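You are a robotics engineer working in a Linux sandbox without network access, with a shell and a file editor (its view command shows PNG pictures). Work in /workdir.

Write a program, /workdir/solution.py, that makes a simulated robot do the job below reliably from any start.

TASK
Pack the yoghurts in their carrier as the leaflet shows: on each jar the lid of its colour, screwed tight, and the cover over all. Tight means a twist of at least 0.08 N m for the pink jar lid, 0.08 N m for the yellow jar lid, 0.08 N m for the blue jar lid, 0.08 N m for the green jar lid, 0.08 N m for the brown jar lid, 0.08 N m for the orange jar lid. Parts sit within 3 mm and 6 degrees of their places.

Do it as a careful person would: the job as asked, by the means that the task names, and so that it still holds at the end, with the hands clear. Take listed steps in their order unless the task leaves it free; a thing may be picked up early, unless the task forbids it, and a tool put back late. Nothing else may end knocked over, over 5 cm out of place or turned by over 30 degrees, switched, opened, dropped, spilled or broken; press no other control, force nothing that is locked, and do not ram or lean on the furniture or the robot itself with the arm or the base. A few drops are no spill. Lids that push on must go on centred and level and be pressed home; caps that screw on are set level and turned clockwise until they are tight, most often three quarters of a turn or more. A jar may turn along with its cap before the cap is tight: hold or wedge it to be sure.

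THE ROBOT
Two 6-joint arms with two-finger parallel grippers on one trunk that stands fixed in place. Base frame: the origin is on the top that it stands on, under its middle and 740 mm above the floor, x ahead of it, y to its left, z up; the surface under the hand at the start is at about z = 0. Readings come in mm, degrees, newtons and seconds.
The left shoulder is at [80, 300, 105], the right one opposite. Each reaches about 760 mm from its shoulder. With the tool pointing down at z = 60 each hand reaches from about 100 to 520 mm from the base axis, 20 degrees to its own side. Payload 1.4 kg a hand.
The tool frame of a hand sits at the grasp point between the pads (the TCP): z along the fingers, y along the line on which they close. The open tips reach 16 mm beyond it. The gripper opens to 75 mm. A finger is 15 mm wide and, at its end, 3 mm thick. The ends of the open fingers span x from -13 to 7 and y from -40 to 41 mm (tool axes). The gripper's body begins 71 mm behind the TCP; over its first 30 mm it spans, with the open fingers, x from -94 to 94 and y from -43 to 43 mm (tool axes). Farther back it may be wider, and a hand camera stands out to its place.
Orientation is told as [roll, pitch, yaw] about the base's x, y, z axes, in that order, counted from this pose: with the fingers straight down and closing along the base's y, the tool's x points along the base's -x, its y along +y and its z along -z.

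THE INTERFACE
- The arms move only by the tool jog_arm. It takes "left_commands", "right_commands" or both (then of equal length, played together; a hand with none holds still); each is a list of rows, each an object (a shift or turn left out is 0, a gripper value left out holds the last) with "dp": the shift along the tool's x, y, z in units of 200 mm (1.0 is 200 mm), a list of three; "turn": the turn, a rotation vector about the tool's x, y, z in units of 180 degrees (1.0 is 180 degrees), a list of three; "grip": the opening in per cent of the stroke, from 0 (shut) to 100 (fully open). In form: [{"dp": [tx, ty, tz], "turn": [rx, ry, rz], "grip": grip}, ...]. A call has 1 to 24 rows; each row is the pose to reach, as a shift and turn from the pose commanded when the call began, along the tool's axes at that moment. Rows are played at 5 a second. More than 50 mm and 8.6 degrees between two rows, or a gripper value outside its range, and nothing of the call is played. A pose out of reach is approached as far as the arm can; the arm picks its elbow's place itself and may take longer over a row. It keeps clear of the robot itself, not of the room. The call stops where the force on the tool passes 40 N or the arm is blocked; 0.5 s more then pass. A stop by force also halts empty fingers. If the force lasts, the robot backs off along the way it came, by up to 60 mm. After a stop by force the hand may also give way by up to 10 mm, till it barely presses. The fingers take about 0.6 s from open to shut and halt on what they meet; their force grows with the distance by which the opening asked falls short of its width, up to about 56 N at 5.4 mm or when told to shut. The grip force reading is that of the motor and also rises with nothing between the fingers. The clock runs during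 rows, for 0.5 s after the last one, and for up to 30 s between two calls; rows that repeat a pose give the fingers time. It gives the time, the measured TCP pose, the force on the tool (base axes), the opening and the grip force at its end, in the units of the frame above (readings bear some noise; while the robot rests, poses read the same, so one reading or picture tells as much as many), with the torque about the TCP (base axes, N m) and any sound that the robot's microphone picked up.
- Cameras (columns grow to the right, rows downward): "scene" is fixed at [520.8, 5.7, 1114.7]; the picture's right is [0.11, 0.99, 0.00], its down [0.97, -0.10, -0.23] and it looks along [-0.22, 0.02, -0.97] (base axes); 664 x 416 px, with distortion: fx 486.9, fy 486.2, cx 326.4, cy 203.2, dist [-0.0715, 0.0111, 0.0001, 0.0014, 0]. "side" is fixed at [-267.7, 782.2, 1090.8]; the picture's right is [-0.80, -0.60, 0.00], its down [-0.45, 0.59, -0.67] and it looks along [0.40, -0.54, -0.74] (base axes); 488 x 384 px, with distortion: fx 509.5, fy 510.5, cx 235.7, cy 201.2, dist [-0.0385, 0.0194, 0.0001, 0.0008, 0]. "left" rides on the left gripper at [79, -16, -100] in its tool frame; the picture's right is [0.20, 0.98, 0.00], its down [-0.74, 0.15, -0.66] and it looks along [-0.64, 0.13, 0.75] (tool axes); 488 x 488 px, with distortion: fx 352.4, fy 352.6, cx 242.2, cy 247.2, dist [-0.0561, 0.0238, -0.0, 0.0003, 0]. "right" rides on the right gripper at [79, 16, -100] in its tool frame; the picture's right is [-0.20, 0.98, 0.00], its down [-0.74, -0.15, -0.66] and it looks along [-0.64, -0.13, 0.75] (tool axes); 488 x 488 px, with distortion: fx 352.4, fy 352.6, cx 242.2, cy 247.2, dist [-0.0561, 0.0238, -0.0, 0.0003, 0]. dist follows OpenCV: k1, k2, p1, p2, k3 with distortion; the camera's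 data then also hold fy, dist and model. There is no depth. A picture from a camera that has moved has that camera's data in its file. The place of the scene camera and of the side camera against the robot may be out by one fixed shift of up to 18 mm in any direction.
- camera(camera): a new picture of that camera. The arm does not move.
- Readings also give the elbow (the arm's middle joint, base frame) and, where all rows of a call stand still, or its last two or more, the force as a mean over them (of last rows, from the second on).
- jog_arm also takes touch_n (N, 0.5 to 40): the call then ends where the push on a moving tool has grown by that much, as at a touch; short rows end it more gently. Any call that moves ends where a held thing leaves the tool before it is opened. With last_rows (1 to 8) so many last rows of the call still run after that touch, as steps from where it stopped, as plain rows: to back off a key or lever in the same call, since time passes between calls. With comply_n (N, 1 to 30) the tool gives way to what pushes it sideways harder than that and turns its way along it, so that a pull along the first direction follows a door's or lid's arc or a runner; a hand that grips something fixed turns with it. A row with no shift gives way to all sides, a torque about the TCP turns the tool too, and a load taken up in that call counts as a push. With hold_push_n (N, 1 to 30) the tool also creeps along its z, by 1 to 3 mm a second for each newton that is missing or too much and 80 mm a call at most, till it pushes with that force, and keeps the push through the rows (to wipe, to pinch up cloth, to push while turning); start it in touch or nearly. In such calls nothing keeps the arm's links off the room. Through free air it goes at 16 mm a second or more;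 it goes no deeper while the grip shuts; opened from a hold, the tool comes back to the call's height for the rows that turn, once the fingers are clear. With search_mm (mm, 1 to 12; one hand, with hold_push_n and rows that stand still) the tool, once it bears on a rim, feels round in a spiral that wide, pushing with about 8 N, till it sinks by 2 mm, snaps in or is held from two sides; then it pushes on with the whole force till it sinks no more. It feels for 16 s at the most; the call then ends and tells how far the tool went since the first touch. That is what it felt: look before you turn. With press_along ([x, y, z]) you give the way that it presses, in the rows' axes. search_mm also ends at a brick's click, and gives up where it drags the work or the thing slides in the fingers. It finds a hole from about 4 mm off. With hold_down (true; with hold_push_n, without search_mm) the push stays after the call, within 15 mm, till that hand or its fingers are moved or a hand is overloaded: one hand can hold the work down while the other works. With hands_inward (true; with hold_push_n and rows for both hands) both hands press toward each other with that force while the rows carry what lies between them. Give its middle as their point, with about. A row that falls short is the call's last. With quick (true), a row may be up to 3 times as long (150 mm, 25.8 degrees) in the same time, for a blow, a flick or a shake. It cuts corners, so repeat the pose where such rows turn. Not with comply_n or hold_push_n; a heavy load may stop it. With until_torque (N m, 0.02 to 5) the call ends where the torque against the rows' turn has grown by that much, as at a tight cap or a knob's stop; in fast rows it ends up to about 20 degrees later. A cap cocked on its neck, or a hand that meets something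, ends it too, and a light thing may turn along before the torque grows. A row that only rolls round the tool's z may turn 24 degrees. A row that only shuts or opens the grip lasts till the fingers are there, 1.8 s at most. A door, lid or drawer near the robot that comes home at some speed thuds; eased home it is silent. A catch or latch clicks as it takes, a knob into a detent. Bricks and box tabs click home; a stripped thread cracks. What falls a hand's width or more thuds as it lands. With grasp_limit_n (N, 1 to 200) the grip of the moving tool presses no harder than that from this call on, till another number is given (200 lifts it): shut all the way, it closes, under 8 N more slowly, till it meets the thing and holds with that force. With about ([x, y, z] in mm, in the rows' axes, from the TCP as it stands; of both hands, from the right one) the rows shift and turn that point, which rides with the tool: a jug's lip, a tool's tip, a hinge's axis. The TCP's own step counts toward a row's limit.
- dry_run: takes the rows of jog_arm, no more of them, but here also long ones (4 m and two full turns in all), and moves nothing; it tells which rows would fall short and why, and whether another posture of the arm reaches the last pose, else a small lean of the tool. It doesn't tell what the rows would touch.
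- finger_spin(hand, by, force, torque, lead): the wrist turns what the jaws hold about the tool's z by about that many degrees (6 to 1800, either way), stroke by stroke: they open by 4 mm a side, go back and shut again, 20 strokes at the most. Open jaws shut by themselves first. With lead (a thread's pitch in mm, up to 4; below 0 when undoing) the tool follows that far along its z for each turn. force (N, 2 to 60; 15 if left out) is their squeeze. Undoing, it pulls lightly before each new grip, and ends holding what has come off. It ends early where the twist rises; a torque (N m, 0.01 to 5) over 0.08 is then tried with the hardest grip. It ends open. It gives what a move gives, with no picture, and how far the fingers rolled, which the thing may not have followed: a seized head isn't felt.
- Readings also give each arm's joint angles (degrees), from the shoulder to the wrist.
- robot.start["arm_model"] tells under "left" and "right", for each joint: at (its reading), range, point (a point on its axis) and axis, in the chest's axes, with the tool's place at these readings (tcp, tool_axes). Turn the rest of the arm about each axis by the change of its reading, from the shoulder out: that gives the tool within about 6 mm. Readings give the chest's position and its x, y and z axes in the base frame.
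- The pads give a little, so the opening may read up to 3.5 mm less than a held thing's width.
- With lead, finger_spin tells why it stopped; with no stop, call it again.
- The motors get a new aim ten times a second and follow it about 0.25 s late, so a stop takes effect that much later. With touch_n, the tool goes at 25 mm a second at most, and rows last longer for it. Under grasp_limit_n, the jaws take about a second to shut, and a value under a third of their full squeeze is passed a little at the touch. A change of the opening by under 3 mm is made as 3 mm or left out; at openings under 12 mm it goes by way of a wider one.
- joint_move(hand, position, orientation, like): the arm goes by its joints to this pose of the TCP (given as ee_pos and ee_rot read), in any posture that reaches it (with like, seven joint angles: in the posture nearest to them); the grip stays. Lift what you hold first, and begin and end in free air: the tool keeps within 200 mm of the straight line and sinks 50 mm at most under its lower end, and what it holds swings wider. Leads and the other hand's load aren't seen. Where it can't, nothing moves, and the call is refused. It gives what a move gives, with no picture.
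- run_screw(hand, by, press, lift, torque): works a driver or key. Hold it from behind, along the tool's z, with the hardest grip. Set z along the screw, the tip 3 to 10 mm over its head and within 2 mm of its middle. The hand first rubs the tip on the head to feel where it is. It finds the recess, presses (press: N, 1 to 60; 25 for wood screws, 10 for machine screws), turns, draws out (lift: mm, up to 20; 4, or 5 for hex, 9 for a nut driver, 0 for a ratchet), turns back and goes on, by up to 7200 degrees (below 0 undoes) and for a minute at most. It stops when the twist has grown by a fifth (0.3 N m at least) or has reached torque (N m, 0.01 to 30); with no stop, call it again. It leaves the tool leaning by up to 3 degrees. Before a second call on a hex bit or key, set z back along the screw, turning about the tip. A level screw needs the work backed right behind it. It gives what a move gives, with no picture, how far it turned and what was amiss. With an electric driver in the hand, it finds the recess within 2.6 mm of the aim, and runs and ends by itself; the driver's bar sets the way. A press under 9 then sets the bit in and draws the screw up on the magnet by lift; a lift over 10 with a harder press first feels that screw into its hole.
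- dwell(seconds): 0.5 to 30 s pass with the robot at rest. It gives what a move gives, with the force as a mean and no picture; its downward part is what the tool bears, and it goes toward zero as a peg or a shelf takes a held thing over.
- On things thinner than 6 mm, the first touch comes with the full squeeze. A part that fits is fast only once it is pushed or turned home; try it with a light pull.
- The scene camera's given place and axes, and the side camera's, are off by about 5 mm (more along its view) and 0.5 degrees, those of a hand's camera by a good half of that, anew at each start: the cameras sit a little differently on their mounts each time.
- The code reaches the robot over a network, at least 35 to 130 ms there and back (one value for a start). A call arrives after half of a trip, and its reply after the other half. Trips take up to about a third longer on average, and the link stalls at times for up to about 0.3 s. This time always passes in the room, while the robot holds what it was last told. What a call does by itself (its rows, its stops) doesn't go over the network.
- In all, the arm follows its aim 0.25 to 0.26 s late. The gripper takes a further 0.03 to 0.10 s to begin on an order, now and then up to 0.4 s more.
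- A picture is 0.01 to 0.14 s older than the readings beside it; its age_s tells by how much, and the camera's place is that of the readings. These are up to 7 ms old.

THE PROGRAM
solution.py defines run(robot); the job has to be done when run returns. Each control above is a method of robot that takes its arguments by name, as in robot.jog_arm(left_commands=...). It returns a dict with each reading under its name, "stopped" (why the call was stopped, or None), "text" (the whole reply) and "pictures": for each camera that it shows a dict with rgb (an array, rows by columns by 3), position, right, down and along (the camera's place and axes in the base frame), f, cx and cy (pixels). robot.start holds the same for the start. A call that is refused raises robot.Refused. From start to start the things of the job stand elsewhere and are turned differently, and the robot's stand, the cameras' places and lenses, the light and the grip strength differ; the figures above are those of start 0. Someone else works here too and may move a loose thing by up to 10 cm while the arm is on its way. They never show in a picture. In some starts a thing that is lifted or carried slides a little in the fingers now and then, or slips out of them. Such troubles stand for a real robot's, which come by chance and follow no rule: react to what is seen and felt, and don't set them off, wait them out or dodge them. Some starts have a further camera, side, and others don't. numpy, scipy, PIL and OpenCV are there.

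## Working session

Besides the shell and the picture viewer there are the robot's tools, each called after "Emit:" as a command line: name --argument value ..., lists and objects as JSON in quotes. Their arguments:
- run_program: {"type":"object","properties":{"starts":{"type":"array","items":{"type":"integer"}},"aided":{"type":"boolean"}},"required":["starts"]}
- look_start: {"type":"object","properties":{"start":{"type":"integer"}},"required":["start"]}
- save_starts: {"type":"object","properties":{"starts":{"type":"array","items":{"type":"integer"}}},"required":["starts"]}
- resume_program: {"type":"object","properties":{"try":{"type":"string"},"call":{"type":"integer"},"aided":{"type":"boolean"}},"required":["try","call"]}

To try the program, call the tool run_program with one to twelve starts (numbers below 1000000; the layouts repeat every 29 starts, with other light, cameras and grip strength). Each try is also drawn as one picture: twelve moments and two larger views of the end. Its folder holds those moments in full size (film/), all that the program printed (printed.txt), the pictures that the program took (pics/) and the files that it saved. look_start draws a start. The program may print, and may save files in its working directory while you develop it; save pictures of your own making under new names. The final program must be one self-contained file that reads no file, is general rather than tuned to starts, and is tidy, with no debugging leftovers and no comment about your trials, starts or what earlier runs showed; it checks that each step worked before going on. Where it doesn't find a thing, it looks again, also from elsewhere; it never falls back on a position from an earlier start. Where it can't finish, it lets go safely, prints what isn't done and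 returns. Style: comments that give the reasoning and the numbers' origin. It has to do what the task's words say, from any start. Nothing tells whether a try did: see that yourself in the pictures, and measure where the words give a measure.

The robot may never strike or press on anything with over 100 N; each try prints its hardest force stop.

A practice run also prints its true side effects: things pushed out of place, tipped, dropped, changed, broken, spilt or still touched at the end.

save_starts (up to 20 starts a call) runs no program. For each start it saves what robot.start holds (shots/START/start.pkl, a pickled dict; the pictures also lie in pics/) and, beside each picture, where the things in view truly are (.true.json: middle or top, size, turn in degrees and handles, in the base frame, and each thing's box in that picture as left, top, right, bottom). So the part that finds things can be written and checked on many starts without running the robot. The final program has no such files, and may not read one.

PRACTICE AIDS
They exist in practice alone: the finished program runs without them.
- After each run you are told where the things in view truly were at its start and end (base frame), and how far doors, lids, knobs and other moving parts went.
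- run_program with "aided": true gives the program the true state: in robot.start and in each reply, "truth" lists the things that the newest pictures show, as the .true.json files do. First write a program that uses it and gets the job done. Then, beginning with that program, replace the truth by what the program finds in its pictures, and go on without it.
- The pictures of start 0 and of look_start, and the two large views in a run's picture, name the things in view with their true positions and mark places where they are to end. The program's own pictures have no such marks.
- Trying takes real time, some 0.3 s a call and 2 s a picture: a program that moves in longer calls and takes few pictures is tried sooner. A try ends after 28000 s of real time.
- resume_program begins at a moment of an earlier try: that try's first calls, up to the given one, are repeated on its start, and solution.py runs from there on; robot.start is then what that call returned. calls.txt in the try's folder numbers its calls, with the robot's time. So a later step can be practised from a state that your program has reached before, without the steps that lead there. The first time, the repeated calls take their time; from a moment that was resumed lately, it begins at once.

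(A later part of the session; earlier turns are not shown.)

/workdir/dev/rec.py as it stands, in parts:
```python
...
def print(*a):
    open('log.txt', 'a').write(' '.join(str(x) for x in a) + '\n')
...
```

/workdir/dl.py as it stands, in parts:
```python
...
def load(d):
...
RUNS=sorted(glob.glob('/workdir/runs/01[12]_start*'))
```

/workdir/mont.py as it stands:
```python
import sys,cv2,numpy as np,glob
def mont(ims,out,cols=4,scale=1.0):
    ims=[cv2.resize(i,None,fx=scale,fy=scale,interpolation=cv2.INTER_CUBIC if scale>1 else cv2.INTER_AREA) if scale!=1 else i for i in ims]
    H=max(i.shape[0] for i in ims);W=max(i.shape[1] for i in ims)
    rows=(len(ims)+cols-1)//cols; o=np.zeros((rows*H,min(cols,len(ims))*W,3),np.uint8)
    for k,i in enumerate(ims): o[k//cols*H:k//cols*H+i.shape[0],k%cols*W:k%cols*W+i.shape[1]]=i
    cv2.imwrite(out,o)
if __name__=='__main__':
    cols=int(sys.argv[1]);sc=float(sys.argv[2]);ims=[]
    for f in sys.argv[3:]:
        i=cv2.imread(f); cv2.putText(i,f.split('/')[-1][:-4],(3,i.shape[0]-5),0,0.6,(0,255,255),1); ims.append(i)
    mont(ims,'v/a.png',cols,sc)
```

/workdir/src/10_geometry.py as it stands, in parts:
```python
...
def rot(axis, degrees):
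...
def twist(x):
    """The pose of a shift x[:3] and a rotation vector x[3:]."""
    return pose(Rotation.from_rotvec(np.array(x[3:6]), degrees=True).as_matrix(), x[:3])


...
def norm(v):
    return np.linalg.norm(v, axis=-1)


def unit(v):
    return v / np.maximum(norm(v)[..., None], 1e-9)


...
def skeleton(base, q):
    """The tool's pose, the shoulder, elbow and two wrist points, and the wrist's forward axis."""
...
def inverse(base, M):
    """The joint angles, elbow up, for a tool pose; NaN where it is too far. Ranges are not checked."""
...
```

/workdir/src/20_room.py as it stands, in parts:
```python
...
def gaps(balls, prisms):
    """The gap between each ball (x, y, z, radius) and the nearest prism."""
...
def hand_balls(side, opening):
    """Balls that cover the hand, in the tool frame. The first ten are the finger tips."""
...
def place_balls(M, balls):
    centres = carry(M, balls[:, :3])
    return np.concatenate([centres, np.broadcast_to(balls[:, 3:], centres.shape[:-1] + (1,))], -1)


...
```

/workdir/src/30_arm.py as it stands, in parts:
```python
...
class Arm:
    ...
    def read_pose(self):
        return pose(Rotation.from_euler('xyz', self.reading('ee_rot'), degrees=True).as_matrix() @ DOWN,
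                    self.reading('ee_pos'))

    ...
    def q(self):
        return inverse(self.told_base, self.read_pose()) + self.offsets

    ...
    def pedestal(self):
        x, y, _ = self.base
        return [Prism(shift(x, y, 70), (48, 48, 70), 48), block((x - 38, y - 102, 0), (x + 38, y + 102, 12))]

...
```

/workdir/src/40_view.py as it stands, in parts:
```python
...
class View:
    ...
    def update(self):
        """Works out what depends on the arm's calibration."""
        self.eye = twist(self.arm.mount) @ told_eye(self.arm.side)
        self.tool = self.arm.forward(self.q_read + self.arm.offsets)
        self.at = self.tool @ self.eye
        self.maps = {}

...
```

```bash
cd /workdir && python3 - <<'E'
from dl import *
for d in ('runs/012_start22','runs/012_start9','runs/012_start13'):
    r=load(d); print(d); n=0
    for k,e in enumerate(r.rec):
        if e['control'] in('jog_arm','joint_move') and 'reply' in e:
            r.link.readings.update(e['reply'])
            if e['control']=='joint_move':
                if k>6: print(k,'jm',e['reply']['stopped'])
                continue
            h='left' if 'left_commands' in e['kw'] else 'right'; a=r.arms[h]
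            st=e['kw'][h+'_commands'][-1]; aim=e['aim'][h]@twist(np.r_[200*np.array(st['dp']),180*np.array(st['turn'])])
            dq=inverse(a.told_base,aim)-inverse(a.told_base,a.read_pose())
            if (abs(dq).max()>1.3 or e['reply']['stopped']) and n<6: n+=1; print(k,h,dq.round(1),a.read_pose()[:3,3].round(),inverse(a.told_base,aim).round(),e['reply']['stopped'],e['reply'][h+'_ft_force'])
        elif 'refused' in e: print(k,e['refused'][:200])
E
```

```text
runs/012_start22
39 right [-0.3 -0.4  0.6  1.   0.4  1.5] [ 273. -222.  215.] [-16. -24. 117.  80.  37. -83.] None [0.7, 1.5, 1.4]
41 right [-1.2 -0.2  0.7  1.2  2.3  2.2] [ 222. -282.  190.] [-42. -50. 130.  80.  32. -73.] None [1.4, 1.8, 0.6]
43 right [ 2.9 -1.5  0.9  1.  -3.1 -6. ] [ 197. -270.  161.] [ -23.  -59.  134.   84.   13. -110.] None [0.1, 3.0, -1.8]
45 right [-1.1 -2.7  2.4 -1.2 -0.4 -3.6] [ 198. -174.  201.] [-19. -37. 140.  77.  61. -53.] None [-0.1, -0.5, 0.7]
47 right [-1.4 -0.6  2.4 -0.9 -0.4 -1.5] [ 250. -306.  161.] [ -6. -13. 109.  80.   7.  17.] None [0.3, -1.3, 1.3]
48 right [-2.3  0.9  3.2 -0.4 -0.2 -1.3] [ 423. -390.  189.] [  5.  19.  85.  76. -37.  69.] None [0.4, 0.0, 1.4]
runs/012_start9
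22 left [ 1.8 -0.3  0.3  0.3 -1.4 -1.1] [185. 300. 215.] [ -0. -55. 118.  75.   0.   0.] None [0.2, 0.6, 1.3]
61 right [-1.5 -0.   0.2  0.3  1.2  0.6] [ 184. -300.  212.] [ -0. -56. 119.  74.   0.   0.] None [0.5, 1.0, 1.4]
86 left [-1.4  6.4  2.8  3.1  5.1  2.2] [-185.  740.  181.] [137.  46.  69.  66. -54. 108.] None [-1.0, -6.8, 16.9]
runs/012_start13
31 right [-0.   0.9 -1.3  1.  -0.  -0.1] [332.  42. 151.] [ 60.  40.  47.  83. -30. -24.] None [-2.1, -5.5, -2.4]
78 left [-0.3  1.6  0.5 -3.2  0.5  0.5] [179. 436.  77.] [ 95.  11. 135.  72. -38.  55.] None [-2.2, -1.8, 9.8]
87 left [ 1.5 -0.1  0.3  0.3 -1.1 -0.8] [197. 302. 226.] [ -1. -56. 118.  71.   1.  -1.] None [1.3, 3.4, 2.7]
```

```bash
cd /workdir && python3 - <<'E'
from dl import *
r=load('runs/012_start22')
for k in (37,39,41,43):
    e=r.rec[k]; print(k,len(e['kw']['right_commands']),e['reply']['text'][:420].replace('\n',' | '))
import collections
C=collections.Counter()
for d in RUNS:
    for e in load(d).rec:
        if 'reply' in e and e['control']!='start':
            for l in e['reply']['text'].split('\n'):
                if not any(l.startswith(p) for p in('left_','right_','time','chest')): C[''.join(c for c in l if not c.isdigit())[:170]]+=1
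for l,n in C.most_common(25): print(n,l)
print(r.rec[39]['reply'].keys())
E
```

```text
37 12 time: 61.4 | left_ee_pos: [183.5, 299.1, 212.0] | left_ee_rot: [0.2, -41.9, -0.5] | left_ft_force: [0.9, 0.2, 0.5] | left_wrist_torque: [0.03, -0.01, -0.03] | left_gripper_width: 75.0 | left_grasp_force: 0.0 | left_joint angles: [1.2, -55.0, 0.0, 118.3, 74.8, 90.7, 0.5] | left_elbow: [-136.0, 304.1, 256.9] | right_ee_pos: [332.4, -85.0, 144.0] | right_ee_rot: [11.1, -0.1, -49.8] | right_ft_force: [2.5, 3.6, 2.3] | right_wrist_torque: [-0.03
39 8 time: 67.1 | left_ee_pos: [183.7, 299.2, 211.9] | left_ee_rot: [0.2, -41.9, -0.4] | left_ft_force: [-0.1, 0.1, 1.2] | left_wrist_torque: [0.02, -0.01, -0.03] | left_gripper_width: 75.0 | left_grasp_force: 0.0 | left_joint angles: [1.1, -55.0, 0.0, 118.3, 74.8, 90.7, 0.5] | left_elbow: [-136.0, 304.1, 256.9] | right_ee_pos: [273.4, -222.1, 215.3] | right_ee_rot: [14.9, 34.7, -92.8] | right_ft_force: [0.7, 1.5, 1.4] | right_wrist_torque: [-0.
41 5 time: 68.8 | left_ee_pos: [183.7, 299.3, 211.9] | left_ee_rot: [0.2, -41.9, -0.4] | left_ft_force: [0.4, -0.8, 0.8] | left_wrist_torque: [0.02, -0.01, 0.01] | left_gripper_width: 75.0 | left_grasp_force: 0.0 | left_joint angles: [1.1, -55.0, 0.0, 118.3, 74.8, 90.7, 0.5] | left_elbow: [-136.0, 304.1, 256.9] | right_ee_pos: [221.5, -281.6, 189.5] | right_ee_rot: [30.3, 20.8, -104.5] | right_ft_force: [1.4, 1.8, 0.6] | right_wrist_torque: [-0.
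43 5 time: 70.5 | left_ee_pos: [183.7, 299.2, 211.9] | left_ee_rot: [0.2, -41.9, -0.4] | left_ft_force: [-0.6, -0.3, 0.6] | left_wrist_torque: [0.0, 0.04, -0.03] | left_gripper_width: 75.0 | left_grasp_force: 0.0 | left_joint angles: [1.2, -55.0, 0.0, 118.3, 74.8, 90.7, 0.5] | left_elbow: [-136.0, 304.1, 256.9] | right_ee_pos: [196.7, -269.5, 160.8] | right_ee_rot: [18.1, 19.5, -123.3] | right_ft_force: [0.1, 3.0, -1.8] | right_wrist_torque: [-0
475 taken
291 right joints allow a turn about the tool's z of: [., -.]
256 left joints allow a turn about the tool's z of: [., -.]
9 left joints allow a turn about the tool's z of: [., .]
7 right joints allow a turn about the tool's z of: [., .]
2 the right forearm leant on something, up to  N
1 right hand out of reach, approached as far as the arm can: row  (row : the arm would meet the robot's body; short by . mm and . degrees)
dict_keys(['stopped', 'text', 'time', 'left_ee_pos', 'left_ee_rot', 'left_ft_force', 'left_wrist_torque', 'left_gripper_width', 'left_grasp_force', 'left_joint angles', 'left_elbow', 'right_ee_pos', 'right_ee_rot', 'right_ft_force', 'right_wrist_torque', 'right_gripper_width', 'right_grasp_force', 'right_joint angles', 'right_elbow', "right joints allow a turn about the tool's z of", 'chest position', 'chest axes', 'truth'])
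```

```bash
cd /workdir && python3 - <<'E'
from dl import *
for d in RUNS:
    r=load(d)
    for k,e in enumerate(r.rec):
        if 'reply' in e and k:
            for l in e['reply']['text'].split('\n'):
                if 'leant' in l or 'out of reach' in l:
                    h='left' if 'left_commands' in e['kw'] else 'right'; a=r.arms[h]
                    print(d[-2:],k,l,e['reply']['stopped'])
                    for st in e['kw'][h+'_commands']:
                        aim=e['aim'][h]@twist(np.r_[200*np.array(st['dp']),180*np.array(st['turn'])]); q=inverse(a.told_base,aim); s=skeleton(a.told_base,q)
                        print('   ',q.round(),aim[:3,3].round(),'elbow',s[2].round(),'hub',s[4].round())
E
```

```text
22 43 right hand out of reach, approached as far as the arm can: row 5 (row 5: the arm would meet the robot's body; short by 9.0 mm and 4.0 degrees) None
    [-40. -50. 130.  79.  29. -77.] [ 220. -280.  188.] elbow [ -80. -182.  274.] hub [ 117. -348.  307.]
    [-35. -53. 131.  80.  25. -86.] [ 213. -274.  178.] elbow [ -95. -190.  265.] hub [ 113. -337.  303.]
    [-30. -55. 133.  82.  20. -95.] [ 204. -271.  169.] elbow [-110. -200.  255.] hub [ 108. -328.  299.]
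    [ -25.  -58.  134.   83.   15. -105.] [ 195. -270.  159.] elbow [-124. -213.  245.] hub [ 101. -319.  294.]
    [ -23.  -59.  134.   84.   13. -110.] [ 191. -271.  154.] elbow [-131. -221.  240.] hub [  98. -316.  291.]
t9 43 the right forearm leant on something, up to 20 N None
    [ 19. -17. 126.  81.  41. -91.] [ 170. -111.  168.] elbow [   4. -319.  357.] hub [ 231. -241.  264.]
    [ 21. -21. 125.  81.  38. -88.] [ 162. -116.  169.] elbow [  -8. -325.  352.] hub [ 221. -239.  273.]
    [ 22. -24. 125.  81.  34. -85.] [ 154. -121.  170.] elbow [ -19. -332.  347.] hub [ 211. -238.  283.]
    [ 24. -27. 125.  81.  31. -83.] [ 148. -127.  172.] elbow [ -30. -340.  341.] hub [ 201. -238.  291.]
    [ 25. -30. 125.  81.  28. -80.] [ 142. -133.  173.] elbow [ -41. -348.  334.] hub [ 190. -239.  300.]
    [ 27. -33. 124.  81.  24. -77.] [ 137. -141.  174.] elbow [ -50. -356.  326.] hub [ 178. -240.  308.]
    [ 29. -36. 124.  81.  21. -74.] [ 133. -148.  175.] elbow [ -60. -365.  318.] hub [ 166. -242.  315.]
    [ 30. -40. 124.  81.  17. -71.] [ 129. -157.  177.] elbow [ -68. -375.  309.] hub [ 154. -246.  322.]
    [ 31. -41. 123.  81.  15. -70.] [ 128. -161.  178.] elbow [ -72. -379.  303.] hub [ 147. -248.  326.]
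t9 45 the right forearm leant on something, up to 19 N None
    [ 30. -41. 124.  81.  14. -71.] [ 134. -165.  174.] elbow [ -74. -376.  304.] hub [ 149. -250.  323.]
    [ 26. -42. 125.  81.  10. -73.] [ 147. -178.  169.] elbow [ -81. -370.  300.] hub [ 149. -256.  322.]
    [ 23. -43. 125.  81.   6. -75.] [ 159. -193.  164.] elbow [ -88. -363.  297.] hub [ 148. -263.  321.]
    [ 20. -44. 126.  81.   2. -77.] [ 169. -208.  160.] elbow [ -95. -356.  294.] hub [ 146. -269.  320.]
    [ 16. -45. 126.  80.  -2. -79.] [ 178. -225.  157.] elbow [-101. -348.  290.] hub [ 144. -275.  318.]
    [ 13. -46. 127.  80.  -6. -82.] [ 184. -243.  155.] elbow [-107. -339.  287.] hub [ 142. -281.  317.]
    [ 10. -48. 127.  80.  -9. -84.] [ 190. -261.  153.] elbow [-112. -330.  283.] hub [ 140. -286.  316.]
    [  7. -49. 128.  80. -13. -86.] [ 193. -280.  152.] elbow [-117. -321.  280.] hub [ 137. -291.  314.]
    [  4. -50. 129.  80. -17. -88.] [ 194. -299.  152.] elbow [-121. -311.  276.] hub [ 134. -295.  313.]
    [  0. -51. 129.  80. -21. -90.] [ 194. -318.  152.] elbow [-124. -301.  273.] hub [ 131. -300.  311.]
    [ -1. -51. 129.  80. -23. -91.] [ 193. -328.  152.] elbow [-125. -296.  271.] hub [ 130. -302.  310.]
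```

```bash
cd /workdir && python3 - <<'E'
from dl import *
def own(a,q):
    tool,sh,el=skeleton(a.told_base,q)[:3]; P=place_balls(tool,hand_balls(a.side,75)); up=unit(el-sh); off=P[:,:3]-sh
    al=np.clip(off@up,0,264); g=norm(off-al[:,None]*up)-P[:,3]-42; pd=gaps(P,a.pedestal()); return g.min().round(),g.argmin(),al[g.argmin()].round(),pd.min().round(),pd.argmin()
r=load('runs/012_start22'); a=r.arms['right']
for q in ([-25,-58,134,83,15,-105],[-23,-59,134,84,13,-110],[-25.9,-57.5,133.1,83,16.1,-104]): print(own(a,np.array(q,float)))
print(hand_balls(-1,75)[[-1,-2,-3,-4,-5,-6]], len(hand_balls(-1,75)))
L=[]
for d in RUNS:
    r=load(d)
    for k,e in enumerate(r.rec):
        if e['control']=='jog_arm' and 'reply' in e and 'out of reach' not in e['reply']['text']:
            h='left' if 'left_commands' in e['kw'] else 'right'; a=r.arms[h]
            for st in e['kw'][h+'_commands']:
                q=inverse(a.told_base,e['aim'][h]@twist(np.r_[200*np.array(st['dp']),180*np.array(st['turn'])])); L.append((*own(a,q),*q.round()))
L=np.array(L); print(L[np.argsort(L[:,0])[:6]]); print(L[np.argsort(L[:,3])[:6]])
E
```

```text
(np.float64(13.0), np.int64(30), np.float64(21.0), np.float64(18.0), np.int64(30))
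(np.float64(11.0), np.int64(30), np.float64(24.0), np.float64(18.0), np.int64(30))
(np.float64(17.0), np.int64(30), np.float64(22.0), np.float64(22.0), np.int64(30))
[[  20.    6. -122.   14.]
 [  60.   12. -122.   14.]
 [  95.   18. -113.   20.]
 [ -44.    0. -185.   34.]
 [ -44.    0. -150.   34.]
 [ -44.    0. -115.   34.]] 56
[[  2.  29.   0.  12.  37.  17. -31. 139.  73.  -8.  40.]
 [  7.  53. 129.  30.   0.  -7. -55. 119.  82.   4.   4.]
 [  7.  53. 129.  30.   0.  -6. -55. 119.  82.   4.   3.]
 [  7.  53. 129.  30.   0.  -8. -55. 119.  82.   5.   4.]
 [  7.  53. 129.  30.   0.  -8. -55. 119.  82.   5.   4.]
 [  7.  53. 129.  30.   0.  -7. -55. 119.  82.   4.   4.]]
[[   2.   29.    0.   12.   37.   17.  -31.  139.   73.   -8.   40.]
 [  20.   30.   13.   16.   30.  -24.  -52.  136.   81.   29.  -89.]
 [  18.   30.   16.   16.   30.  -24.  -54.  135.   82.   24.  -94.]
 [  16.   30.   19.   18.   30.  -25.  -56.  134.   82.   20.  -99.]
 [  24.   30.   10.   18.   30.  -23.  -50.  136.   80.   34.  -84.]
 [  15.   30.   21.   19.   30.  -25.  -58.  134.   83.   15. -105.]]
```

```bash
cd /workdir && python3 - <<'E'
from dl import *
r=load('runs/012_start22'); a=r.arms['right']
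for q,i in (([-23,-59,134,84,13,-110],30),([-25.9,-57.5,133.1,83,16.1,-104],30),([17,-31,139,73,-8,40],29)):
    q=np.array(q,float); tool,sh,el=skeleton(a.told_base,q)[:3]; B=hand_balls(a.side,75); P=place_balls(tool,B)
    L=(P[:,:3]-sh)@rot(2,q[0]); o=np.argsort(norm(L))[:4]; print([(B[k].tolist(),L[k].round().tolist()) for k in o])
E
```

```text
[([-65.703125, -49.484375, -53.0, 11.984375], [11.0, 22.0, 65.0]), ([-39.475, -46.375, -35.0, 8.875], [26.0, 49.0, 58.0]), ([-45.46354166666667, -49.484375, -53.0, 11.984375], [16.0, 41.0, 72.0]), ([-26.738636363636367, -44.30681818181818, -19.0, 6.806818181818182], [37.0, 64.0, 48.0])]
[([-65.703125, -49.484375, -53.0, 11.984375], [18.0, 23.0, 69.0]), ([-39.475, -46.375, -35.0, 8.875], [30.0, 51.0, 63.0]), ([-45.46354166666667, -49.484375, -53.0, 11.984375], [20.0, 42.0, 76.0]), ([-26.738636363636367, -44.30681818181818, -19.0, 6.806818181818182], [39.0, 67.0, 53.0])]
[([-1.875, 46.375, -35.0, 8.875], [50.0, -10.0, 4.0]), ([0.19318181818181834, 44.30681818181818, -19.0, 6.806818181818182], [49.0, -15.0, -12.0]), ([-4.984375, 49.484375, -53.0, 11.984375], [51.0, -3.0, 21.0]), ([2.2613636363636367, 42.23863636363636, -5.0, 4.738636363636363], [49.0, -20.0, -25.0])]
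```

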